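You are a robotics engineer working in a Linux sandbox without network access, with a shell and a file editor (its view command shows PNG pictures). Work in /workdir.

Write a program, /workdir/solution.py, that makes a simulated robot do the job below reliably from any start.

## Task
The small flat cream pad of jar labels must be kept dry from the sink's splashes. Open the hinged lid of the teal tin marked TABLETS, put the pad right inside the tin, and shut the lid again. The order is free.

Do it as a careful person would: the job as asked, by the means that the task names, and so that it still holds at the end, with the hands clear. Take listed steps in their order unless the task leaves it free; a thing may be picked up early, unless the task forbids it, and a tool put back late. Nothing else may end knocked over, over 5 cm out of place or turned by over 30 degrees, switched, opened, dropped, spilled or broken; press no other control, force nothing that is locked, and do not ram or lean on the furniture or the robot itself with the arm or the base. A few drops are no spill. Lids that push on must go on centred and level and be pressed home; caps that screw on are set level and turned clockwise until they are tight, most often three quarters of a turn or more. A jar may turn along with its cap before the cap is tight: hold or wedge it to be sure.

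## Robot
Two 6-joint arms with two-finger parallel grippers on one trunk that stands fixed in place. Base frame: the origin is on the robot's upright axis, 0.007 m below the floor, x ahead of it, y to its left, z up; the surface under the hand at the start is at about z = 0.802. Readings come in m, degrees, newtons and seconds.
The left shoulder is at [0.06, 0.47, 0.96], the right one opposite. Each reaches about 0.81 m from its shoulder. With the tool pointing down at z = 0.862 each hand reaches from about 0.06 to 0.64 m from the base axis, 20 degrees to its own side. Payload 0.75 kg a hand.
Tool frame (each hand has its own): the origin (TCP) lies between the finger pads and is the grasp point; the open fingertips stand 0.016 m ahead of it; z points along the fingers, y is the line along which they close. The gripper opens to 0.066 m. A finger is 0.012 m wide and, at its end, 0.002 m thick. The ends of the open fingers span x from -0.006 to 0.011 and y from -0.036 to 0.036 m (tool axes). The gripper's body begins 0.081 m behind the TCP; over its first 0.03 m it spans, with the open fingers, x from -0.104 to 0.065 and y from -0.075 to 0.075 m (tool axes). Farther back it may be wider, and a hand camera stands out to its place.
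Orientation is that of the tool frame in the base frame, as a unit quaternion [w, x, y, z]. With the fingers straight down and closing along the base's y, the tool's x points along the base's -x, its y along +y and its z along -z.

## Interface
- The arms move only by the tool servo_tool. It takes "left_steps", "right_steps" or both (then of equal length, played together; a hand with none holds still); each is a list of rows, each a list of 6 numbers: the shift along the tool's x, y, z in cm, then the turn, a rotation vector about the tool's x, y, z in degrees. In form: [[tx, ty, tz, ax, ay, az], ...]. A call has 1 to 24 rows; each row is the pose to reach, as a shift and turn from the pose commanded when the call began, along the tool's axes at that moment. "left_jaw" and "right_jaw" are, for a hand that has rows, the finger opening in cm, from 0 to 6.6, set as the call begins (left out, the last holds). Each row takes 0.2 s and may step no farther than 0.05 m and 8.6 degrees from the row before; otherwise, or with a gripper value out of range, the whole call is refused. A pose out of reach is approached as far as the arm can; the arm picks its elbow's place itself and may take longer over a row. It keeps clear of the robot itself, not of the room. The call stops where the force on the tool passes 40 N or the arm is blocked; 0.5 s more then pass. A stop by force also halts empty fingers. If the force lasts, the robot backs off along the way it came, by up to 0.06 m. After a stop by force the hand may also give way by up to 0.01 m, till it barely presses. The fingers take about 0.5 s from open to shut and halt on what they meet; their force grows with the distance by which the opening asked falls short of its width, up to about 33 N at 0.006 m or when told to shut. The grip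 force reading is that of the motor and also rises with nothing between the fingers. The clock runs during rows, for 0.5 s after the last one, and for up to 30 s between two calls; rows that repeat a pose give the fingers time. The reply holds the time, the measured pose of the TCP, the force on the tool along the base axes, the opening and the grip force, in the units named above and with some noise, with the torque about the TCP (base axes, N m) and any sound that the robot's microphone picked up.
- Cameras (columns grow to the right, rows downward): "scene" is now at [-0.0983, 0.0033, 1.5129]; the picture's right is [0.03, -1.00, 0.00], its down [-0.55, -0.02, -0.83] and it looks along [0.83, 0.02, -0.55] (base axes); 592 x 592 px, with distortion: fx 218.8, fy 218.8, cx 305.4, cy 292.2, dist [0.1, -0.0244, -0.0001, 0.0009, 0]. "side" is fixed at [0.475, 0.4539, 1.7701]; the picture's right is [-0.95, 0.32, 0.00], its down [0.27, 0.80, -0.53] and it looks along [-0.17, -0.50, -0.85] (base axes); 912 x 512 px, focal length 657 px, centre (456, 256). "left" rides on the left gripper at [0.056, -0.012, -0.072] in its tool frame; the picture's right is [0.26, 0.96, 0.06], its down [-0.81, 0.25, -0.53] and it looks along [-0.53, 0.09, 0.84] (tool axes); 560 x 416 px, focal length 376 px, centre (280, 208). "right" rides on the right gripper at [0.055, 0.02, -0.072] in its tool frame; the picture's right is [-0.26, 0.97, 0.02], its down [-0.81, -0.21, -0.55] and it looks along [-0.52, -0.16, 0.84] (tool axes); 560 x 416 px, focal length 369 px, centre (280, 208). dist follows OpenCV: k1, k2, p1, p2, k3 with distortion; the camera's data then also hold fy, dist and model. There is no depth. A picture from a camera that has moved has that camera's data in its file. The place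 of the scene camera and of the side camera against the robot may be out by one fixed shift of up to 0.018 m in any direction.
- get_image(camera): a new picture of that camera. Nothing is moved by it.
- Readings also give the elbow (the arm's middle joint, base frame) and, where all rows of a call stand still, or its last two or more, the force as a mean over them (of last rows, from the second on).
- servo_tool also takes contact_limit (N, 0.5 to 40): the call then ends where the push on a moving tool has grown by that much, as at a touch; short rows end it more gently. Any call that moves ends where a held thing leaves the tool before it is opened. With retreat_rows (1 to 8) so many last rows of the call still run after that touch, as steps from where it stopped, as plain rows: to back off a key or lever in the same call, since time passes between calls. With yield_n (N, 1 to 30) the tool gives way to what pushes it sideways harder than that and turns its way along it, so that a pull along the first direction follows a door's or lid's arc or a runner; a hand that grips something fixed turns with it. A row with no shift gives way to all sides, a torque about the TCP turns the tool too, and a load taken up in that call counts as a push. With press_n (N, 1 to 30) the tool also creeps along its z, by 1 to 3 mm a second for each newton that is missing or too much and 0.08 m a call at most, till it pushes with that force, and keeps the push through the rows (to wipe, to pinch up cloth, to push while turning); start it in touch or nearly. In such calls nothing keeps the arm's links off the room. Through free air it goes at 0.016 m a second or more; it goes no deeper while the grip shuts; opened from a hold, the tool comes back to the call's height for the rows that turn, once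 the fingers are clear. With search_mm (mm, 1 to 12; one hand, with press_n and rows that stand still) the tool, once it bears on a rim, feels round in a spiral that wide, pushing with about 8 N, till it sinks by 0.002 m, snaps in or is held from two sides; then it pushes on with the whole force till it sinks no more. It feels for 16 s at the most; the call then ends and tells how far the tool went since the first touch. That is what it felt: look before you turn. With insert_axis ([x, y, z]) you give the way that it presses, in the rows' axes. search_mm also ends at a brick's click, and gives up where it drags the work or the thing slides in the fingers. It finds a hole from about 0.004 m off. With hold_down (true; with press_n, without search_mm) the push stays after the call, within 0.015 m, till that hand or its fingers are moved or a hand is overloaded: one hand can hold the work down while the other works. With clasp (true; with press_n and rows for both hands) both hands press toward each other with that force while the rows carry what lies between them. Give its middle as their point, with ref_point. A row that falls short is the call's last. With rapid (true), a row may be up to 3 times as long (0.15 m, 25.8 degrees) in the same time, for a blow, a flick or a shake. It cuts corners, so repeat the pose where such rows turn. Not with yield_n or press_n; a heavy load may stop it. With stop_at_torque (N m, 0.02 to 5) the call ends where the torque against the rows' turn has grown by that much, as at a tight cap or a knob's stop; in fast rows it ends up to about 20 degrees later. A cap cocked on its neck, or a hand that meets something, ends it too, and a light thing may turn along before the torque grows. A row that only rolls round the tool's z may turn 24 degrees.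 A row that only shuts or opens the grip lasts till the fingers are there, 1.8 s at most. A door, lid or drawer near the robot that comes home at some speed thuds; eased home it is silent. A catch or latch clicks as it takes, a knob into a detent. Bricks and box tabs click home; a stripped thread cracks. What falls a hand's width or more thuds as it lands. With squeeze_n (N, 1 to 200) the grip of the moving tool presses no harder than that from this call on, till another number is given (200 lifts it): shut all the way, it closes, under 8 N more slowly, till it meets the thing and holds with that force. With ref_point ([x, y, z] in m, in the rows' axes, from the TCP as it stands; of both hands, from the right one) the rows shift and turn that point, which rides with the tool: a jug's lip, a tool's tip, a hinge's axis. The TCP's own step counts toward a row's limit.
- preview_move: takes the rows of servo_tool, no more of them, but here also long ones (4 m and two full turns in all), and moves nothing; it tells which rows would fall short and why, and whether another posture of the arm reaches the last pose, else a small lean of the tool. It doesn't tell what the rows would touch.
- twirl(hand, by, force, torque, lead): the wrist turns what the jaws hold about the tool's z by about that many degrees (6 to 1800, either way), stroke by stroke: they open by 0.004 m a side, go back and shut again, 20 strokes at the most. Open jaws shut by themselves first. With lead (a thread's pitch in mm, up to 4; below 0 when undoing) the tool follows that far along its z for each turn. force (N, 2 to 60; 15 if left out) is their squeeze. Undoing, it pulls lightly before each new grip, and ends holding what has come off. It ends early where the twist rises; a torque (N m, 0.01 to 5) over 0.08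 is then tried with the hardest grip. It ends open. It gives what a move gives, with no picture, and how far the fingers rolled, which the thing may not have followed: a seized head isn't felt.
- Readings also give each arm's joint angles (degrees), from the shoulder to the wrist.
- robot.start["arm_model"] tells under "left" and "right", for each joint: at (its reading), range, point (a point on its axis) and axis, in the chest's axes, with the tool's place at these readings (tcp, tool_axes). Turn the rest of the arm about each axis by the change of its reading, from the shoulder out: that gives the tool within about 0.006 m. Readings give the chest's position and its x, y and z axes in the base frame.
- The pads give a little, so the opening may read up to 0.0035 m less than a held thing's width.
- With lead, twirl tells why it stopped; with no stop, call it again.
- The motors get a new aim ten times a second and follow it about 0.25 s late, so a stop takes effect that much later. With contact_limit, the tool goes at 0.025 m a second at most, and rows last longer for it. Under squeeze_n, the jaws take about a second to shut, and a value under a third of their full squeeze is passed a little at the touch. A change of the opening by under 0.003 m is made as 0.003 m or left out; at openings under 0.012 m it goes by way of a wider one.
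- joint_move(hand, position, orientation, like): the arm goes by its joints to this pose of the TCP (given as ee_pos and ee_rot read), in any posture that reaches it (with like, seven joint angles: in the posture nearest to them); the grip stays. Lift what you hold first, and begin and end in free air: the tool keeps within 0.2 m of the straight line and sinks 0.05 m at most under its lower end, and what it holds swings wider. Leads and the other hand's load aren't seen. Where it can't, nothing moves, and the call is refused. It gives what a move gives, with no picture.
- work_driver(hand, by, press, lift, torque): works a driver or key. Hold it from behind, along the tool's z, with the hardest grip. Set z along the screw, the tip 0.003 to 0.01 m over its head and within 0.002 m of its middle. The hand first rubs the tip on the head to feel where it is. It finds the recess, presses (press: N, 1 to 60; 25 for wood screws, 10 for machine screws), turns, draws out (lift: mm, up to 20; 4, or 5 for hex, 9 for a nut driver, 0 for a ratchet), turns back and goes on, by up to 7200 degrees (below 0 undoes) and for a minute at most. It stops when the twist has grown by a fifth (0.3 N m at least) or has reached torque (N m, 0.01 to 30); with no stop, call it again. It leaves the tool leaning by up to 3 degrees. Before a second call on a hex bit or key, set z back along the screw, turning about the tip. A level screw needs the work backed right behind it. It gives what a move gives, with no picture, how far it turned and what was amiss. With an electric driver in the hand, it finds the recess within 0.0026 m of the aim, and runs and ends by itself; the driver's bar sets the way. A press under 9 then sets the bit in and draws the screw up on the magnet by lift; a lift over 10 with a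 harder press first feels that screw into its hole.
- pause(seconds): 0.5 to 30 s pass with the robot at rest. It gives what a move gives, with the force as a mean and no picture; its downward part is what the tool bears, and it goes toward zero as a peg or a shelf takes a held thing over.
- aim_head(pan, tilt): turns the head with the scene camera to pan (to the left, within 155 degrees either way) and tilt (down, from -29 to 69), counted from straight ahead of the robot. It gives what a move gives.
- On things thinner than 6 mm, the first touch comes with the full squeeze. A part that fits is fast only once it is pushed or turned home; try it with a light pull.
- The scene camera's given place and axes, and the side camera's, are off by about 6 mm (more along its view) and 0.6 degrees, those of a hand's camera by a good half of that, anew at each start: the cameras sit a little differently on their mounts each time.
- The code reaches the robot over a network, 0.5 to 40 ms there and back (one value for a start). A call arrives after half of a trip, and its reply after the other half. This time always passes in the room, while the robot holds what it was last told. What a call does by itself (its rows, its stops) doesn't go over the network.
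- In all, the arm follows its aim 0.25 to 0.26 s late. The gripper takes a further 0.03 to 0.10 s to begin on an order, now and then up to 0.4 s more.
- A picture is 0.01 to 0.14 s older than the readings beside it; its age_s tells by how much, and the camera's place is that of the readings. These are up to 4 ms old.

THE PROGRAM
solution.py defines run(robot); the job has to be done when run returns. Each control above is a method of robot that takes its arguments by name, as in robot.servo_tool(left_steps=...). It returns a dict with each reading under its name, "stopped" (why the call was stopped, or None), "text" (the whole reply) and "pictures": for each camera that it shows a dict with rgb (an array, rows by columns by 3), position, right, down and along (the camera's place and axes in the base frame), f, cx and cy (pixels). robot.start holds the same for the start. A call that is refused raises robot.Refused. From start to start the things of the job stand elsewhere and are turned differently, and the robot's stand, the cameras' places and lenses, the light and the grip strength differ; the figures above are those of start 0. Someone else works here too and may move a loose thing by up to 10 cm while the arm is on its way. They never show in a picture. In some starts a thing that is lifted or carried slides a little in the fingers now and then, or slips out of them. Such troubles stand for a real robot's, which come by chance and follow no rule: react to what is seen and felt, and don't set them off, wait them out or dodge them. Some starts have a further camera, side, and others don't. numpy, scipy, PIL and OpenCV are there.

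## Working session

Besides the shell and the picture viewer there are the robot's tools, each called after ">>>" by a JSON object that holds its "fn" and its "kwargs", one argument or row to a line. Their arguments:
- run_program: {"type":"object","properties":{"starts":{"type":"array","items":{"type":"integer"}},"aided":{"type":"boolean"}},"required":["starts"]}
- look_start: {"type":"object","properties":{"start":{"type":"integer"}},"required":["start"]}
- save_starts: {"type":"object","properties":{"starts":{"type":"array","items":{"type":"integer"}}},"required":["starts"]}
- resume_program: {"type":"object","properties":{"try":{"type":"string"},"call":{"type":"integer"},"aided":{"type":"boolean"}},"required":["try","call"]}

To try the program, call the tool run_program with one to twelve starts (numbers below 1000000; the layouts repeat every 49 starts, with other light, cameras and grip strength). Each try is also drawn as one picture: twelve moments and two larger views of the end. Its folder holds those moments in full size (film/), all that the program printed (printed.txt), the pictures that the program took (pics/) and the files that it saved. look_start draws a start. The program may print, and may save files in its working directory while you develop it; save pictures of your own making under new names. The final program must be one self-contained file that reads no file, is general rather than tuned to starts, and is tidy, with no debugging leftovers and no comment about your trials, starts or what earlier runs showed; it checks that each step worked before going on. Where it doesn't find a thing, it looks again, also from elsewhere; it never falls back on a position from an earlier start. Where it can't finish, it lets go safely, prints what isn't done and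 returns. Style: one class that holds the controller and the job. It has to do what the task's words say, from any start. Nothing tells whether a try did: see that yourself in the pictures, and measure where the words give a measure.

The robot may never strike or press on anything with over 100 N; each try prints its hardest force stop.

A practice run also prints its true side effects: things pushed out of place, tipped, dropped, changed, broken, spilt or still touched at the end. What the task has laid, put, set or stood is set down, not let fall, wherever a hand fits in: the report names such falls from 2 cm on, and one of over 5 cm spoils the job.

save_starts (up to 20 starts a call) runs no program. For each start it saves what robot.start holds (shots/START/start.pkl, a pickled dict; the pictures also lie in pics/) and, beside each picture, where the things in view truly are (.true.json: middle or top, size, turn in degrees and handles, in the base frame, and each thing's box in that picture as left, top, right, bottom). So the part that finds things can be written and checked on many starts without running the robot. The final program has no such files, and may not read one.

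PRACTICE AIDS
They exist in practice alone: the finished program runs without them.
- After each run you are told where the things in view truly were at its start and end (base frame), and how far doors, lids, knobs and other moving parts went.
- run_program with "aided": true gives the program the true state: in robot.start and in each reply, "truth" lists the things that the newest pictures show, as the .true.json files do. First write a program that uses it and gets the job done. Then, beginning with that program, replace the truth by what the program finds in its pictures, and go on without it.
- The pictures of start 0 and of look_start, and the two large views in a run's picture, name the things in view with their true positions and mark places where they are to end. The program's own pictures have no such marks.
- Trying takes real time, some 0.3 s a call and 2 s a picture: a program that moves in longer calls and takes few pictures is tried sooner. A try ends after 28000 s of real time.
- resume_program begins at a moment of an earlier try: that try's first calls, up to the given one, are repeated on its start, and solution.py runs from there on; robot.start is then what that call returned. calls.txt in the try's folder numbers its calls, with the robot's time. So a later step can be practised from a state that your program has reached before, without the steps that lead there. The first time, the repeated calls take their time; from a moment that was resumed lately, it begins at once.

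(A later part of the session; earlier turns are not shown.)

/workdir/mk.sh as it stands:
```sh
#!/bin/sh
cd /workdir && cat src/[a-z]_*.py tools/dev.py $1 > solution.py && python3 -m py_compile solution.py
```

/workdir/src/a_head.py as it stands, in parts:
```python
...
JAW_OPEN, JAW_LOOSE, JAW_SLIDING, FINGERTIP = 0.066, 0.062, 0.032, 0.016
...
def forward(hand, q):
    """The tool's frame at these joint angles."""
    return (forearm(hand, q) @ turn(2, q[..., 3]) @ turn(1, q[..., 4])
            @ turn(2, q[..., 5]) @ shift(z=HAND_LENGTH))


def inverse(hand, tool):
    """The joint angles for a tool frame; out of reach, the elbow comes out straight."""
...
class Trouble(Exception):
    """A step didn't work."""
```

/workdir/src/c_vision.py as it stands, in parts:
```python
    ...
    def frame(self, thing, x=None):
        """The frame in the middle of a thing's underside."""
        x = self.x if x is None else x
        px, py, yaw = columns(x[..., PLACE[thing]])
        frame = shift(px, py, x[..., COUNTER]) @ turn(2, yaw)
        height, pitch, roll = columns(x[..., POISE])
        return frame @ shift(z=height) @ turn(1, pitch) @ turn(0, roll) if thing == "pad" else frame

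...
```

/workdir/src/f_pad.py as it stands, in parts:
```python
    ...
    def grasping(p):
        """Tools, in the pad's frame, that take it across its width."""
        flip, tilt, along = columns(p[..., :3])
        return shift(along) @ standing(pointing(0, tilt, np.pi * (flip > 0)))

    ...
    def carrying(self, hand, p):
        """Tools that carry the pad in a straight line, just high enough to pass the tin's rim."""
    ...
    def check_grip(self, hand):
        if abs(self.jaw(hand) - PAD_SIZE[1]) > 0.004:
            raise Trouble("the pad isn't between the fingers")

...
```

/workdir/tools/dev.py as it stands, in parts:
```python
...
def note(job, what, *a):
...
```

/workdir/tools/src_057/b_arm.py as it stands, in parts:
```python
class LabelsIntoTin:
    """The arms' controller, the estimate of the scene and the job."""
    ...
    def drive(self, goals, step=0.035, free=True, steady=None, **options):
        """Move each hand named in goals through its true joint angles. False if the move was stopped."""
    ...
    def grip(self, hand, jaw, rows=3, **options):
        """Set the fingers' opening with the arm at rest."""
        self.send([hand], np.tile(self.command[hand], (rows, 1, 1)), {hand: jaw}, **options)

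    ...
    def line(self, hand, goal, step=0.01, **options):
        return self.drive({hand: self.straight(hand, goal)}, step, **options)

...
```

```bash
cd /workdir && n=$(grep -n "TROUBLE" runs/064_start159/fits.txt | head -1 | cut -d: -f1); sed -n "$((n-6)),$((n+62))p" runs/064_start159/fits.txt | grep -v fryer | cut -c1-170; grep -B6 -A3 STOP runs/064_start140/fits.txt runs/063_start127/fits.txt | cut -c24-220
```

```text
245 tin/left [0.93] at 0.456 0.046 88 z0 0.905 lid 100.6 rel [ 2.  0. -1.] S1
247 tin/left [0.85] at 0.456 0.046 88 z0 0.905 lid 100.6 rel [ 0. -3.  3.] S2
247 pad/left [1.0] at 0.391 0.196 112 z0 0.905 lid 100.5 poise [-0. -0.  0.] rel [-5.  3. -1.] S4
249 pad/left [0.99] at 0.391 0.196 112 z0 0.905 lid 100.5 poise [-0.  0.  0.] rel [ 3.  2. -2.] S3
251 pad/left [0.89] at 0.391 0.196 112 z0 0.905 lid 100.5 poise [-0.  0.  0.] rel [1. 0. 1.] S3
256 down  l -0,-2,1 F -0,0,11 w 65.5 | tin [0.464, 0.048, 0.928] 179.0 0 lid 100.0
260 TROUBLE the pad isn't between the fingers
263 tin/scene [0.95] at 0.459 0.042 88 z0 0.905 lid 100.6 S1
263 pad/scene [0.65, 0.65, 0.65] at 0.391 0.195 112 z0 0.905 lid 100.6 poise [-0.  0.  0.] S2
263 pad/scene [1.0] at 0.390 0.189 112 z0 0.905 lid 100.6 poise [ 0.  0. -0.] S0
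265 tin/left [0.89] at 0.459 0.041 89 z0 0.905 lid 100.6 rel [ 2. -2. -0.] S0
267 tin/left [0.91] at 0.458 0.041 88 z0 0.905 lid 100.6 rel [-3.  2.  2.] S2
267 pad/left [1.0] at 0.389 0.193 110 z0 0.905 lid 100.6 poise [ 0.  0. -0.] rel [-6.  1. -2.] S2
267 inside False [198. 115.   6.]
267 arrange [-2] 89 False
267 put the pad into the tin left [-2, -136] (array([-0.6973, -0.5365,  0.0015,  0.0001,  0.0059, -0.0007,  0.0011, -0.0117,  0.0653]),)
269 tin/left [0.81, 0.81, 0.81] at 0.459 0.040 88 z0 0.905 lid 100.7 rel [ 1.  1. -2.] S1
271 pad/left [1.0] at 0.389 0.193 111 z0 0.905 lid 100.7 poise [ 0.  0. -0.] rel [-3. -0.  1.] S1
273 pad/left [1.0] at 0.388 0.194 111 z0 0.905 lid 100.6 poise [ 0.  0. -0.] rel [3. 0. 1.] S3
275 pad/left [1.0] at 0.388 0.193 110 z0 0.905 lid 100.7 poise [ 0.  0. -0.] rel [-0.  0. -1.] S1
278 down  l -1,-0,1 F -0,-1,13 w 65.1 | tin [0.464, 0.048, 0.928] 179.0 0 lid 100.0
281 STOP stopped in row 12 (left hand): the held thing left the tool; the comma [-8.6, 5.7, -4.1] [-1.0, 0.1, -0.4]
282 lay  l -0,0,43 F 5,9,-4 w 30.4 | tin [0.464, 0.048, 0.928] 179.0 0 lid 100.0
285 TROUBLE the pad isn't between the fingers
288 tin/scene [0.88] at 0.460 0.042 89 z0 0.905 lid 100.7 S0
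288 pad/scene [0.1, 0.1, 0.1] at 0.389 0.194 111 z0 0.905 lid 100.7 poise [ 0.  0. -0.] S0
288 pad/scene [0.2] at 0.594 0.363 30 z0 0.905 lid 100.7 poise [ 0.  0. -0.] S0
290 pad/scene [0.14, 0.14, 0.14] at 0.389 0.194 111 z0 0.905 lid 100.7 poise [ 0.  0. -0.] S0
290 pad/scene [0.0] at 0.588 0.300 139 z0 0.905 lid 100.7 poise [0. 0. 0.] S0
292 pad/scene [0.12, 0.12, 0.12] at 0.388 0.194 111 z0 0.905 lid 100.7 poise [ 0.  0. -0.] S0
292 pad/scene [0.13] at 0.571 0.362 34 z0 0.905 lid 100.7 poise [0. 0. 0.] S0
294 tin/left [0.88] at 0.459 0.042 89 z0 0.905 lid 100.7 rel [ 2. -1.  0.] S0
296 tin/left [0.91] at 0.459 0.042 88 z0 0.905 lid 100.7 rel [-2.  1.  2.] S1
296 pad/left [0.09, 0.09, 0.08] at 0.391 0.196 109 z0 0.905 lid 100.7 poise [ 0.  0. -0.] rel [-1.  5.  0.] S1
296 pad/left [0.06, 0.29, 0.31, 0.32, 0.0, 0.43, 0.34] at 0.464 0.108 -0 z0 0.905 lid 100.7 poise [25. -2. 68.] rel [-132.  131. -196.] S3
298 tin/left [0.79, 0.79, 0.79] at 0.459 0.042 88 z0 0.905 lid 100.7 rel [ 1.  1. -3.] S2
298 pad/left [0.6, 0.58, 0.57] at 0.475 0.045 89 z0 0.905 lid 100.7 poise [24.  0. -4.] rel [-7. 11. -0.] S13
298 pad/left [0.0, 0.57, 0.41, 0.55, 0.37, 0.5, 0.59] at 0.447 0.068 -13 z0 0.905 lid 100.7 poise [ 56.  11. -11.] rel [-115.  -23.  -41.] S10
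300 pad/left [0.0, 0.0, 0.0] at 0.488 0.286 -1 z0 0.905 lid 100.7 poise [0. 0. 0.] rel [0. 0. 0.] S0
300 pad/left [0.11, 0.0, 0.0, 0.0, 0.09, 0.09, 0.03] at 0.608 0.237 25 z0 0.905 lid 100.7 poise [-0.  0. -0.] rel [-78. 111.   0.] S0
302 tin/left [0.94] at 0.459 0.042 88 z0 0.905 lid 100.7 rel [ 2. -1.  2.] S1
302 pad/left [0.05, 0.07, 0.05] at 0.485 0.136 0 z0 0.905 lid 100.7 poise [ 0.  0. -0.] rel [ 1. 13.  0.] S2
302 pad/left [0.06, 0.45, 0.19, 0.24, 0.0, 0.2, 0.37] at 0.461 0.037 169 z0 0.905 lid 100.7 poise [19.  0.  0.] rel [  91. -195.  -19.] S0
304 tin/left [0.75, 0.75, 0.75] at 0.458 0.043 88 z0 0.905 lid 100.6 rel [-6.  1. -2.] S6
304 pad/left [0.31, 0.31, 0.31] at 0.489 0.002 -2 z0 0.905 lid 100.6 poise [ 0. -0.  0.] rel [-9.  4.  0.] S1
304 pad/left [0.15, 0.34, 0.52, 0.62, 0.46, 0.6, 0.61] at 0.454 0.061 87 z0 0.905 lid 100.6 poise [18. -9. -2.] rel [ 81. -39. -20.] S5
304 TROUBLE the pad wasn't found
307 tin/scene [0.88] at 0.459 0.043 89 z0 0.905 lid 100.6 S0
307 pad/scene [0.33, 0.71, 0.31] at 0.486 0.007 -1 z0 0.905 lid 100.6 poise [ 0. -0.  0.] S0
307 pad/scene [0.34] at 0.512 0.373 33 z0 0.905 lid 100.6 poise [ 0. -0. -0.] S0
309 tin/left [0.87] at 0.460 0.042 89 z0 0.905 lid 100.6 rel [ 2. -0.  1.] S0
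311 tin/left [0.78, 0.78, 0.78] at 0.460 0.041 89 z0 0.905 lid 100.6 rel [-1.  2.  2.] S1
311 pad/left [0.6, 0.58, 0.58] at 0.491 0.002 -2 z0 0.905 lid 100.6 poise [ 0. -0.  0.] rel [-8.  5.  0.] S2
311 pad/left [0.01, 0.39, 0.74, 0.62, 0.48, 0.55, 0.7] at 0.453 0.061 -92 z0 0.905 lid 100.6 poise [27. 17. -1.] rel [ 15. -97. -37.] S1
313 tin/left [0.82, 0.82, 0.82] at 0.461 0.041 89 z0 0.905 lid 100.7 rel [-3. -2. -4.] S11
313 pad/left [0.58, 0.58, 0.58] at 0.453 0.061 -91 z0 0.905 lid 100.7 poise [28. 18. -1.] rel [-1. -1. -2.] S1
313 pad/left [0.01, 0.4, 0.89] at 0.451 0.061 -89 z0 0.905 lid 100.7 poise [35. 25.  1.] rel [ -9.   7. -17.] S0
313 inside False [57. 39. 57.]
313 arrange [-3] 90 False
313 put the pad into the tin left [-3, -51] (array([ 0.7141,  0.7301,  0.0005,  0.0004,  0.0055, -3.1373,  0.1176, -0.0012, -0.3372]),)
315 tin/left [0.79, 0.79, 0.79] at 0.461 0.041 89 z0 0.905 lid 100.7 rel [ 2.  1. -0.] S1
315 tin/left [0.79, 0.25, 0.3] at 0.461 0.041 89 z0 0.905 lid 100.8 rel [-0. -0.  0.] S0
317 tin/left [0.61, 0.61, 0.61] at 0.460 0.041 89 z0 0.905 lid 100.8 rel [-0.  1.  4.] S2
txt-88 ('hold', 1)  l 7,-3,1 F -22,1,10 w 17.0 | tin [0.452, -0.035, 0.926] 5.0 0 lid -0.0
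txt-89 tin/right [0.92] at 0.453 -0.039 -85 z0 0.905 lid -0.2 rel [-1.  4.  0.] S1
txt-93 ('lift', 0.012)  r 1,-1,-1 F -0,-2,-15 w 65.9 l -1,-1,1 F -21,0,10 w 17.0 | tin [0.451, -0.035, 0.926] 5.0 0 lid 0.1
txt-95 ('lift', 0.02)  r 1,-1,-1 F -1,-1,-19 w 65.9 l -1,-1,1 F -21,-0,10 w 17.0 | tin [0.451, -0.035, 0.926] 5.0 0 lid 0.1
txt-97 ('lift', 0.028)  r 2,-1,0 F -1,1,-23 w 65.9 l -1,-1,1 F -23,-0,10 w 17.0 | tin [0.451, -0.035, 0.926] 5.0 0 lid 0.3
txt-99 ('lift', 0.036)  r 1,-1,29 F 0,-3,-12 w 65.9 l -0,-1,4 F -17,1,14 w 18.9 | tin [0.451, -0.035, 0.926] 5.0 0 lid 13.7
txt:102 STOP stopped in row 3 (left hand): the held thing left the tool; the comman [-0.6, 2.6, 4.0] [-0.1, 1.3, -0.4]
txt-110 tin/right [0.96] at 0.453 -0.039 -85 z0 0.905 lid 8.6 rel [1. 2. 0.] S0
txt-112 tin/scene [0.97] at 0.454 -0.037 -85 z0 0.905 lid 8.7 S0
txt-112 drag -3 0.8 {'left': array([ 2.  ,  0.35, -1.3 ,  0.78, -1.  ]), 'right': array([ 2.  ,  0.35, -1.3 ,  0.78, -1.  ])}

txt-233 tin/left [0.89] at 0.513 0.041 -158 z0 0.905 lid 2.5 rel [0. 1. 0.] S0
txt-237 5  l -0,-0,3 F 0,3,14 w 0.0 | tin [0.509, 0.045, 0.926] -68.0 0 lid 0.6
txt-239 10  l 0,-0,1 F -3,10,17 w 0.0 | tin [0.509, 0.045, 0.926] -68.0 0 lid -0.0
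txt-241 15  l -0,-0,1 F -2,8,22 w 0.0 | tin [0.509, 0.045, 0.926] -68.0 0 lid -0.0
txt-243 20  l -0,-0,1 F 0,-3,21 w 0.0 | tin [0.509, 0.045, 0.926] -68.0 0 lid -0.0
txt-245 25  l -0,-0,2 F 0,-2,26 w 0.0 | tin [0.509, 0.045, 0.926] -68.0 0 lid -0.0
txt:246 STOP stopped in row 3 (left hand): the force on the tool passed its limit a [-2.7, 3.8, 0.7] [0.4, 0.3, 0.5]
txt-247 30  l 0,0,1 F 1,-5,1 w 0.0 | tin [0.509, 0.045, 0.926] -68.0 0 lid -0.0
txt-251 tin/left [0.84, 0.84, 0.84] at 0.513 0.040 -158 z0 0.905 lid -0.4 rel [ 0. -1. -1.] S0
txt-254 calls 737 s cpu 56

txt-129 tin/left [0.84, 0.84, 0.84] at 0.368 0.043 171 z0 0.904 lid 97.2 rel [ 3. -5.  3.] S3
txt-129 put the pad into the tin left [-1, -136] (array([-0.5672, -0.523 , -0.0004, -0.0001, -0.0099,  0.0005,  0.0057,  0.0006, -0.4954]),)
txt-131 tin/left [0.91] at 0.368 0.043 171 z0 0.904 lid 97.0 rel [-1. -1.  1.] S1
txt-135 pad/left [1.0] at 0.350 0.283 134 z0 0.904 lid 97.0 poise [-0.  0.  0.] rel [-3. -0.  1.] S1
txt-137 pad/left [1.0] at 0.350 0.283 134 z0 0.904 lid 97.0 poise [-0.  0.  0.] rel [-1.  0.  2.] S1
txt-139 pad/left [1.0] at 0.350 0.284 134 z0 0.904 lid 97.0 poise [-0.  0.  0.] rel [-1.  0.  0.] S1
txt:141 STOP stopped in row 3 (left hand): the force on the tool passed its limit a [-3.2, 1.0, 1.2] [-0.3, -1.0, 0.2]
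txt-142 down  l -1,-0,9 F 3,-1,1 w 65.7 | tin [0.379, 0.047, 0.934] -98.0 0 lid 96.2
txt-149 lay  l -1,0,8 F -1,5,15 w 54.8 | tin [0.379, 0.047, 0.934] -98.0 0 lid 96.2
txt-154 tin/left [0.91] at 0.368 0.043 171 z0 0.904 lid 96.9 rel [-1.  0. -3.] S1
```

```bash
cd /workdir && sed -n '/^313 inside/,$p' runs/064_start159/fits.txt | head -24 | cut -c1-170; cat > /tmp/e.py <<'EOF'

_bring=LabelsIntoTin.bring
def bring(job,hand,p):
    job.drops=getattr(job,'drops',0)+1
    if job.drops>1: return _bring(job,hand,p)
    way=job.carrying(hand,p); job.check_grip(hand)
    q=inverse(hand,way); qs=np.concatenate([np.linspace(a,b,12,False) for a,b in zip(q,q[1:])])
    c=(np.linalg.inv(job.frame('tin'))@forward(hand,qs)@np.linalg.inv(job.grasping(p)))[:,:2,3]
    out=(np.abs(c)-[.055,.075]).max(1)
    want=np.random.default_rng(int(abs(job.robot.start['left_ee_pos'][0])*1e4)+SEED).uniform(-.03,.03)
    i=np.abs(out-want).argmin()
    job.line(hand,way[0],.02); job.drive({hand:qs[i%6:i+1:6]},.025)
    job.note('DROP at',round(out[i]*1000))
    job.grip(hand,JAW_OPEN,3,squeeze_n=200)
    raise Trouble('dropped')
LabelsIntoTin.bring=bring
SEED=0
EOF
./mk.sh /tmp/e.py
```

```text
313 inside False [57. 39. 57.]
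313 arrange [-3] 90 False
313 put the pad into the tin left [-3, -51] (array([ 0.7141,  0.7301,  0.0005,  0.0004,  0.0055, -3.1373,  0.1176, -0.0012, -0.3372]),)
315 tin/left [0.79, 0.79, 0.79] at 0.461 0.041 89 z0 0.905 lid 100.7 rel [ 2.  1. -0.] S1
315 tin/left [0.79, 0.25, 0.3] at 0.461 0.041 89 z0 0.905 lid 100.8 rel [-0. -0.  0.] S0
317 tin/left [0.61, 0.61, 0.61] at 0.460 0.041 89 z0 0.905 lid 100.8 rel [-0.  1.  4.] S2
317 pad/left [0.99] at 0.449 0.063 -89 z0 0.905 lid 100.7 poise [38. 25.  0.] rel [ 1.  0. -3.] S3
319 pad/left [1.0] at 0.449 0.063 -89 z0 0.905 lid 100.8 poise [38. 25.  0.] rel [ 1. -1. -0.] S0
321 pad/left [0.96] at 0.449 0.064 -89 z0 0.905 lid 100.8 poise [38. 25.  1.] rel [-0.  1. -2.] S1
325 down  l -1,1,-5 F -2,-4,6 w 65.9 | tin [0.464, 0.048, 0.928] 179.0 0 lid 100.0
330 lay  l -1,-0,-1 F -1,-3,6 w 54.2 | tin [0.464, 0.048, 0.928] 179.0 0 lid 100.0
335 tin/left [0.84, 0.84, 0.84] at 0.460 0.042 89 z0 0.905 lid 100.8 rel [-1. -3. -2.] S1
337 tin/left [0.83, 0.83, 0.83] at 0.460 0.042 89 z0 0.905 lid 100.8 rel [ 1. -1.  3.] S1
337 pad/left [0.96] at 0.456 0.045 -91 z0 0.905 lid 100.8 poise [20.  1. -0.] rel [ 0. -2. -0.] S1
337 inside True [43. 31. 27.]
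337 swing the lid left [0, 0] (array([-0.6985,  0.0988,  0.0597,  0.0118, -1.9283,  1.271 , -0.1843, -0.0075,  0.0077, -0.0031]),)
339 tin/left [0.93] at 0.460 0.042 89 z0 0.904 lid 100.7 rel [-2. -2. -4.] S2
341 tin/left [0.81, 0.81, 0.81] at 0.460 0.042 89 z0 0.904 lid 100.7 rel [-1.  2.  4.] S1
347 swung  l -1,-1,2 F -1,-1,8 w 65.9 | tin [0.464, 0.048, 0.928] 179.0 0 lid 2.4
350 tin/left [0.94] at 0.460 0.042 89 z0 0.905 lid 2.3 rel [ 2.  1. -6.] S1
352 tin/scene [0.91] at 0.460 0.042 89 z0 0.905 lid 2.3 S0
352 press the lid left [-1, -6] (array([ 0.098 ,  0.0004, -2.2981,  0.632 ,  1.5253]),)
354 tin/left [0.92] at 0.459 0.042 89 z0 0.905 lid 2.6 rel [ 2. -0.  2.] S2
356 tin/left [0.89] at 0.459 0.042 89 z0 0.905 lid 2.9 rel [0. 1. 4.] S7
```

>>> {"fn": "run_program", "kwargs": {
  "starts": [128,130,131,133,137,138,139,136],
  "aided": true
}}

```text
start 128: the program ran to its end; ended at 584 s after 226 calls; force stops 0; side effects: none; picture: runs/065_start128/film.png
truly, at the start (base frame, m): tablets tin lid middle [0.372, -0.086, 0.974], turned to 8.2 degrees (shut 0.0, open 100.0); pad of jar labels middle [0.416, 0.078, 0.915], turned 52.0 degrees; tablets tin middle [0.372, -0.086, 0.937], turned 97.0 degrees; dishwasher tablet middle [0.353, -0.137, 0.923], turned -173.0 degrees; dishwasher tablet middle [0.401, -0.129, 0.923], turned -168.0 degrees; right fryer dial middle [0.563, -0.042, 1.16], turned to 0.0 degrees (shut 0.0, open 240.0); left fryer dial middle [0.549, 0.132, 1.16], turned to 0.0 degrees (shut 0.0, open 240.0); right fryer drawer middle [0.605, -0.039, 0.989], slid to 0.0 (shut 0.0, open 0.2)
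truly, at the end (base frame, m): tablets tin lid middle [0.304, -0.095, 1.02], turned to 99.1 degrees (shut 0.0, open 100.0); pad of jar labels middle [0.362, -0.044, 0.943], turned -81.0 degrees; tablets tin middle [0.372, -0.086, 0.937], turned 97.0 degrees; dishwasher tablet middle [0.353, -0.137, 0.923], turned -173.0 degrees; dishwasher tablet middle [0.401, -0.129, 0.923], turned -168.0 degrees; left fryer dial middle [0.549, 0.132, 1.16], turned to 0.0 degrees (shut 0.0, open 240.0); dishwasher tablet middle [0.349, -0.092, 0.923], turned -172.0 degrees
truly, parts that move: tablets tin lid turns from 0 (shut) to 100 (open) degrees: 8.2 at the start, 8.2 to 99.1 on the way, 99.1 at the end; right fryer dial turns from 0 (shut) to 240 (open) degrees: 0 at the start, 0 to 0 on the way, 0 at the end; left fryer dial turns from 0 (shut) to 240 (open) degrees: 0 at the start, 0 to 0 on the way, 0 at the end; right fryer drawer slides from 0 (shut) to 200 (open) mm: 0 at the start, 0 to 0 on the way, 0 at the end; left fryer drawer slides from 0 (shut) to 200 (open) mm: 0 at the start, 0 to 0 on the way, 0 at the end; dishwasher door turns from 0 (shut) to 88 (open) degrees: -0 at the start, -0 to -0 on the way, -0 at the end
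Trouble: dropped.
Trouble: no hand can slide the pad.
Trouble: the pad wasn't found.
Trouble: the pad isn't where it was seen.
Trouble: the pad isn't where it was seen.
Trouble: no hand can slide the pad.
Trouble: no hand can slide the pad.
Trouble: no hand can slide the pad.
Trouble: no hand can slide the pad.
Trouble: no hand can slide the pad.
Trouble: no hand can slide the pad.
Trouble: no hand can slide the pad.
Not done: the pad isn't in the tin.

start 130: the program ran to its end; ended at 203 s after 110 calls; force stops 0; side effects: none; picture: runs/065_start130/film.png
truly, at the start (base frame, m): tablets tin lid middle [0.41, 0.029, 0.978], turned to 14.7 degrees (shut 0.0, open 100.0); pad of jar labels middle [0.408, 0.168, 0.913], turned 147.0 degrees; tablets tin middle [0.409, 0.03, 0.935], turned -157.0 degrees; dishwasher tablet middle [0.357, 0.036, 0.921], turned -66.0 degrees; dishwasher tablet middle [0.399, 0.053, 0.921], turned -63.0 degrees; left fryer dial middle [0.596, 0.292, 1.157], turned to 0.0 degrees (shut 0.0, open 240.0); right fryer dial middle [0.616, 0.118, 1.157], turned to 0.0 degrees (shut 0.0, open 240.0); dishwasher tablet middle [0.374, -0.011, 0.921], turned -67.0 degrees; left fryer drawer middle [0.637, 0.297, 0.987], slid to 0.0 (shut 0.0, open 0.2); right fryer drawer middle [0.658, 0.123, 0.987], slid to 0.0 (shut 0.0, open 0.2)
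truly, at the end (base frame, m): tablets tin lid middle [0.409, 0.031, 0.964], turned to -0.0 degrees (shut 0.0, open 100.0); pad of jar labels middle [0.403, 0.031, 0.932], turned -67.0 degrees; tablets tin middle [0.409, 0.03, 0.935], turned -157.0 degrees; left fryer dial middle [0.596, 0.292, 1.157], turned to 0.0 degrees (shut 0.0, open 240.0)
truly, parts that move: tablets tin lid turns from 0 (shut) to 100 (open) degrees: 14.7 at the start, -0 to 98.5 on the way, -0 at the end; left fryer dial turns from 0 (shut) to 240 (open) degrees: 0 at the start, 0 to 0 on the way, 0 at the end; right fryer dial turns from 0 (shut) to 240 (open) degrees: 0 at the start, 0 to 0 on the way, 0 at the end; left fryer drawer slides from 0 (shut) to 200 (open) mm: 0 at the start, 0 to 0 on the way, 0 at the end; right fryer drawer slides from 0 (shut) to 200 (open) mm: 0 at the start, 0 to 0 on the way, 0 at the end; dishwasher door turns from 0 (shut) to 88 (open) degrees: -0 at the start, -0 to -0 on the way, -0 at the end
Trouble: dropped.

start 131: the program ran to its end; ended at 230 s after 109 calls; force stops 0; side effects: none; picture: runs/065_start131/film.png
truly, at the start (base frame, m): tablets tin lid middle [0.433, 0.013, 0.971], turned to 15.0 degrees (shut 0.0, open 100.0); pad of jar labels middle [0.427, 0.175, 0.905], turned 109.0 degrees; tablets tin middle [0.431, 0.013, 0.927], turned -104.0 degrees; dishwasher tablet middle [0.42, 0.063, 0.914], turned -9.0 degrees; left fryer dial middle [0.625, 0.156, 1.15], turned to 0.0 degrees (shut 0.0, open 240.0); dishwasher tablet middle [0.407, 0.018, 0.914], turned -10.0 degrees; dishwasher tablet middle [0.395, -0.026, 0.914], turned -12.0 degrees; dishwasher tablet middle [0.442, -0.04, 0.914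], turned -14.0 degrees; right fryer dial middle [0.615, -0.018, 1.15], turned to 0.0 degrees (shut 0.0, open 240.0); left fryer drawer middle [0.667, 0.154, 0.979], slid to 0.0 (shut 0.0, open 0.2)
truly, at the end (base frame, m): tablets tin lid middle [0.43, 0.013, 0.956], turned to -0.0 degrees (shut 0.0, open 100.0); pad of jar labels middle [0.432, 0.02, 0.924], turned -14.0 degrees; tablets tin middle [0.431, 0.013, 0.927], turned -104.0 degrees
truly, parts that move: tablets tin lid turns from 0 (shut) to 100 (open) degrees: 15 at the start, -0 to 99 on the way, -0 at the end; left fryer dial turns from 0 (shut) to 240 (open) degrees: 0 at the start, 0 to 0 on the way, 0 at the end; right fryer dial turns from 0 (shut) to 240 (open) degrees: 0 at the start, 0 to 0 on the way, 0 at the end; left fryer drawer slides from 0 (shut) to 200 (open) mm: 0 at the start, 0 to 0 on the way, 0 at the end; right fryer drawer slides from 0 (shut) to 200 (open) mm: 0 at the start, 0 to 0 on the way, 0 at the end; dishwasher door turns from 0 (shut) to 88 (open) degrees: -0 at the start, -0 to -0 on the way, -0 at the end
Trouble: dropped.

start 133: the program ran to its end; ended at 400 s after 271 calls; force stops 0; side effects: none; picture: runs/065_start133/film.png
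truly, at the start (base frame, m): tablets tin lid middle [0.471, 0.029, 0.985], turned to 16.5 degrees (shut 0.0, open 100.0); pad of jar labels middle [0.408, 0.257, 0.918], turned 154.0 degrees; tablets tin middle [0.469, 0.027, 0.94], turned -60.0 degrees; left fryer dial middle [0.587, 0.297, 1.162], turned to 0.0 degrees (shut 0.0, open 240.0); right fryer dial middle [0.607, 0.124, 1.162], turned to 0.0 degrees (shut 0.0, open 240.0); dishwasher tablet middle [0.426, 0.056, 0.926], turned 35.0 degrees; dishwasher tablet middle [0.466, 0.082, 0.926], turned 29.0 degrees; dishwasher tablet middle [0.448, 0.015, 0.926], turned 34.0 degrees; dishwasher tablet middle [0.49, 0.04, 0.926], turned 35.0 degrees; dishwasher tablet middle [0.47, -0.026, 0.926], turned 31.0 degrees; dishwasher tablet middle [0.514, -0.003, 0.926], turned 30.0 degrees; left fryer drawer middle [0.629, 0.302, 0.992], slid to 0.0 (shut 0.0, open 0.2); right fryer drawer middle [0.649, 0.128, 0.992], slid to 0.0 (shut 0.0, open 0.2)
truly, at the end (base frame, m): tablets tin lid middle [0.527, 0.061, 1.023], turned to 97.6 degrees (shut 0.0, open 100.0); pad of jar labels middle [0.449, 0.079, 0.954], turned 30.0 degrees; tablets tin middle [0.469, 0.027, 0.94], turned -60.0 degrees; left fryer dial middle [0.587, 0.297, 1.162], turned to 0.0 degrees (shut 0.0, open 240.0); left fryer drawer middle [0.629, 0.302, 0.992], slid to 0.0 (shut 0.0, open 0.2)
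truly, parts that move: tablets tin lid turns from 0 (shut) to 100 (open) degrees: 16.5 at the start, 16.5 to 97.6 on the way, 97.6 at the end; left fryer dial turns from 0 (shut) to 240 (open) degrees: 0 at the start, 0 to 0 on the way, 0 at the end; right fryer dial turns from 0 (shut) to 240 (open) degrees: 0 at the start, 0 to 0 on the way, 0 at the end; left fryer drawer slides from 0 (shut) to 200 (open) mm: 0 at the start, 0 to 0 on the way, 0 at the end; right fryer drawer slides from 0 (shut) to 200 (open) mm: 0 at the start, 0 to 0 on the way, 0 at the end; dishwasher door turns from 0 (shut) to 88 (open) degrees: -0 at the start, -0 to -0 on the way, -0 at the end
Trouble: the pad isn't where it was seen.
Trouble: dropped.
Trouble: the pad wasn't found.
Trouble: the pad wasn't found.
Trouble: the pad wasn't found.
Trouble: the pad wasn't found.
Trouble: the pad wasn't found.
Trouble: the pad wasn't found.
Trouble: the pad wasn't found.
Trouble: the pad wasn't found.
Trouble: the pad wasn't found.
Trouble: the pad wasn't found.
Not done: the pad isn't in the tin.

start 137: the program ran to its end; ended at 177 s after 89 calls; force stops 0; side effects: none; picture: runs/065_start137/film.png
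truly, at the start (base frame, m): tablets tin lid middle [0.449, -0.02, 0.97], turned to 15.0 degrees (shut 0.0, open 100.0); pad of jar labels middle [0.471, 0.137, 0.904], turned -72.0 degrees; tablets tin middle [0.448, -0.019, 0.926], turned -98.0 degrees; dishwasher tablet middle [0.416, -0.062, 0.913], turned -6.0 degrees; dishwasher tablet middle [0.431, 0.03, 0.913], turned -3.0 degrees; dishwasher tablet middle [0.423, -0.017, 0.913], turned -3.0 degrees; dishwasher tablet middle [0.465, -0.071, 0.913], turned -8.0 degrees; dishwasher tablet middle [0.479, 0.025, 0.913], turned -8.0 degrees; right fryer dial middle [0.645, 0.025, 1.149], turned to 0.0 degrees (shut 0.0, open 240.0); left fryer dial middle [0.648, 0.2, 1.149], turned to 0.0 degrees (shut 0.0, open 240.0)
truly, at the end (base frame, m): tablets tin lid middle [0.447, -0.019, 0.955], turned to -0.0 degrees (shut 0.0, open 100.0); pad of jar labels middle [0.45, 0.016, 0.924], turned -9.0 degrees; tablets tin middle [0.448, -0.019, 0.926], turned -98.0 degrees
truly, parts that move: tablets tin lid turns from 0 (shut) to 100 (open) degrees: 15 at the start, -0 to 97 on the way, -0 at the end; right fryer dial turns from 0 (shut) to 240 (open) degrees: 0 at the start, 0 to 0 on the way, 0 at the end; left fryer dial turns from 0 (shut) to 240 (open) degrees: 0 at the start, 0 to 0 on the way, 0 at the end; right fryer drawer slides from 0 (shut) to 200 (open) mm: 0 at the start, 0 to 0 on the way, 0 at the end; left fryer drawer slides from 0 (shut) to 200 (open) mm: 0 at the start, 0 to 0 on the way, 0 at the end; dishwasher door turns from 0 (shut) to 88 (open) degrees: -0 at the start, -0 to -0 on the way, -0 at the end
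Trouble: dropped.

start 138: the program ran to its end; ended at 716 s after 386 calls; force stops 5, the hardest at 43 N; side effects: none; picture: runs/065_start138/film.png
truly, at the start (base frame, m): tablets tin lid middle [0.519, -0.073, 0.972], turned to 11.9 degrees (shut 0.0, open 100.0); pad of jar labels middle [0.448, 0.148, 0.909], turned -22.0 degrees; tablets tin middle [0.518, -0.073, 0.931], turned -85.0 degrees; dishwasher tablet middle [0.491, -0.029, 0.918], turned 10.0 degrees; left fryer dial middle [0.664, 0.184, 1.154], turned to 0.0 degrees (shut 0.0, open 240.0); right fryer dial middle [0.658, 0.01, 1.154], turned to 0.0 degrees (shut 0.0, open 240.0)
truly, at the end (base frame, m): tablets tin lid middle [0.523, -0.073, 0.96], turned to -0.0 degrees (shut 0.0, open 100.0); pad of jar labels middle [0.52, -0.074, 0.928], turned 4.0 degrees; tablets tin middle [0.523, -0.073, 0.931], turned -85.0 degrees
truly, parts that move: tablets tin lid turns from 0 (shut) to 100 (open) degrees: 11.9 at the start, -0 to 96.9 on the way, -0 at the end; left fryer dial turns from 0 (shut) to 240 (open) degrees: 0 at the start, 0 to 0 on the way, 0 at the end; right fryer dial turns from 0 (shut) to 240 (open) degrees: 0 at the start, 0 to 0 on the way, 0 at the end; right fryer drawer slides from 0 (shut) to 200 (open) mm: 0 at the start, 0 to 0.3 on the way, 0.2 at the end; left fryer drawer slides from 0 (shut) to 200 (open) mm: 0 at the start, 0 to 0 on the way, 0 at the end; dishwasher door turns from 0 (shut) to 88 (open) degrees: -0 at the start, -0 to -0 on the way, -0 at the end; hot tap turns from 0 (shut) to 80 (open) degrees: 0 at the start, 0 to 0 on the way, 0 at the end
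Trouble: dropped.
Trouble: the pad isn't where it was seen.
Trouble: the pad wasn't found.
Trouble: the pad isn't where it was seen.
Trouble: the pad isn't where it was seen.
Trouble: the pad isn't where it was seen.
Trouble: the pad isn't where it was seen.

start 139: the program ran to its end; ended at 240 s after 116 calls; force stops 0; side effects: none; picture: runs/065_start139/film.png
truly, at the start (base frame, m): tablets tin lid middle [0.447, -0.012, 0.969], turned to 10.5 degrees (shut 0.0, open 100.0); pad of jar labels middle [0.5, 0.103, 0.908], turned 151.0 degrees; tablets tin middle [0.448, -0.012, 0.93], turned 168.0 degrees; dishwasher tablet middle [0.407, 0.023, 0.916], turned -101.0 degrees; right fryer dial middle [0.611, 0.061, 1.152], turned to 0.0 degrees (shut 0.0, open 240.0); left fryer dial middle [0.611, 0.236, 1.152], turned to 0.0 degrees (shut 0.0, open 240.0); dishwasher tablet middle [0.498, 0.001, 0.916], turned -97.0 degrees
truly, at the end (base frame, m): tablets tin lid middle [0.447, -0.012, 0.958], turned to -0.0 degrees (shut 0.0, open 100.0); pad of jar labels middle [0.456, -0.018, 0.927], turned 79.0 degrees; tablets tin middle [0.447, -0.013, 0.93], turned 169.0 degrees; left fryer dial middle [0.611, 0.236, 1.152], turned to 0.0 degrees (shut 0.0, open 240.0)
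truly, parts that move: tablets tin lid turns from 0 (shut) to 100 (open) degrees: 10.5 at the start, -0 to 100 on the way, -0 at the end; right fryer dial turns from 0 (shut) to 240 (open) degrees: 0 at the start, 0 to 0 on the way, 0 at the end; left fryer dial turns from 0 (shut) to 240 (open) degrees: 0 at the start, 0 to 0 on the way, 0 at the end; right fryer drawer slides from 0 (shut) to 200 (open) mm: 0 at the start, 0 to 0 on the way, 0 at the end; left fryer drawer slides from 0 (shut) to 200 (open) mm: 0 at the start, 0 to 0 on the way, 0 at the end; dishwasher door turns from 0 (shut) to 88 (open) degrees: -0 at the start, -0 to -0 on the way, -0 at the end
Trouble: dropped.

start 136: the program ran to its end; ended at 225 s after 105 calls; force stops 0; side effects: none; picture: runs/065_start136/film.png
truly, at the start (base frame, m): tablets tin lid middle [0.538, -0.031, 0.98], turned to 14.2 degrees (shut 0.0, open 100.0); pad of jar labels middle [0.433, 0.03, 0.915], turned 55.0 degrees; tablets tin middle [0.537, -0.029, 0.937], turned -139.0 degrees; left fryer dial middle [0.489, 0.254, 1.159], turned to 0.0 degrees (shut 0.0, open 240.0); left fryer drawer middle [0.522, 0.281, 0.988], slid to 0.0 (shut 0.0, open 0.2); air fryer middle [0.649, 0.272, 1.064], turned -51.0 degrees
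truly, at the end (base frame, m): tablets tin lid middle [0.536, -0.029, 0.965], turned to -0.0 degrees (shut 0.0, open 100.0); pad of jar labels middle [0.51, -0.026, 0.934], turned 39.0 degrees; tablets tin middle [0.537, -0.029, 0.937], turned -139.0 degrees; left fryer dial middle [0.489, 0.254, 1.159], turned to 0.0 degrees (shut 0.0, open 240.0); left fryer drawer middle [0.522, 0.281, 0.988], slid to 0.0 (shut 0.0, open 0.2); air fryer middle [0.649, 0.272, 1.064], turned -51.0 degrees
truly, parts that move: tablets tin lid turns from 0 (shut) to 100 (open) degrees: 14.2 at the start, -0 to 97.8 on the way, -0 at the end; left fryer dial turns from 0 (shut) to 240 (open) degrees: 0 at the start, 0 to 0 on the way, 0 at the end; left fryer drawer slides from 0 (shut) to 200 (open) mm: 0 at the start, 0 to 0 on the way, 0 at the end; right fryer dial turns from 0 (shut) to 240 (open) degrees: 0 at the start, 0 to 0 on the way, 0 at the end; right fryer drawer slides from 0 (shut) to 200 (open) mm: 0 at the start, 0 to 0 on the way, 0 at the end; dishwasher door turns from 0 (shut) to 88 (open) degrees: -0 at the start, -0 to -0 on the way, -0 at the end
Trouble: dropped.
```

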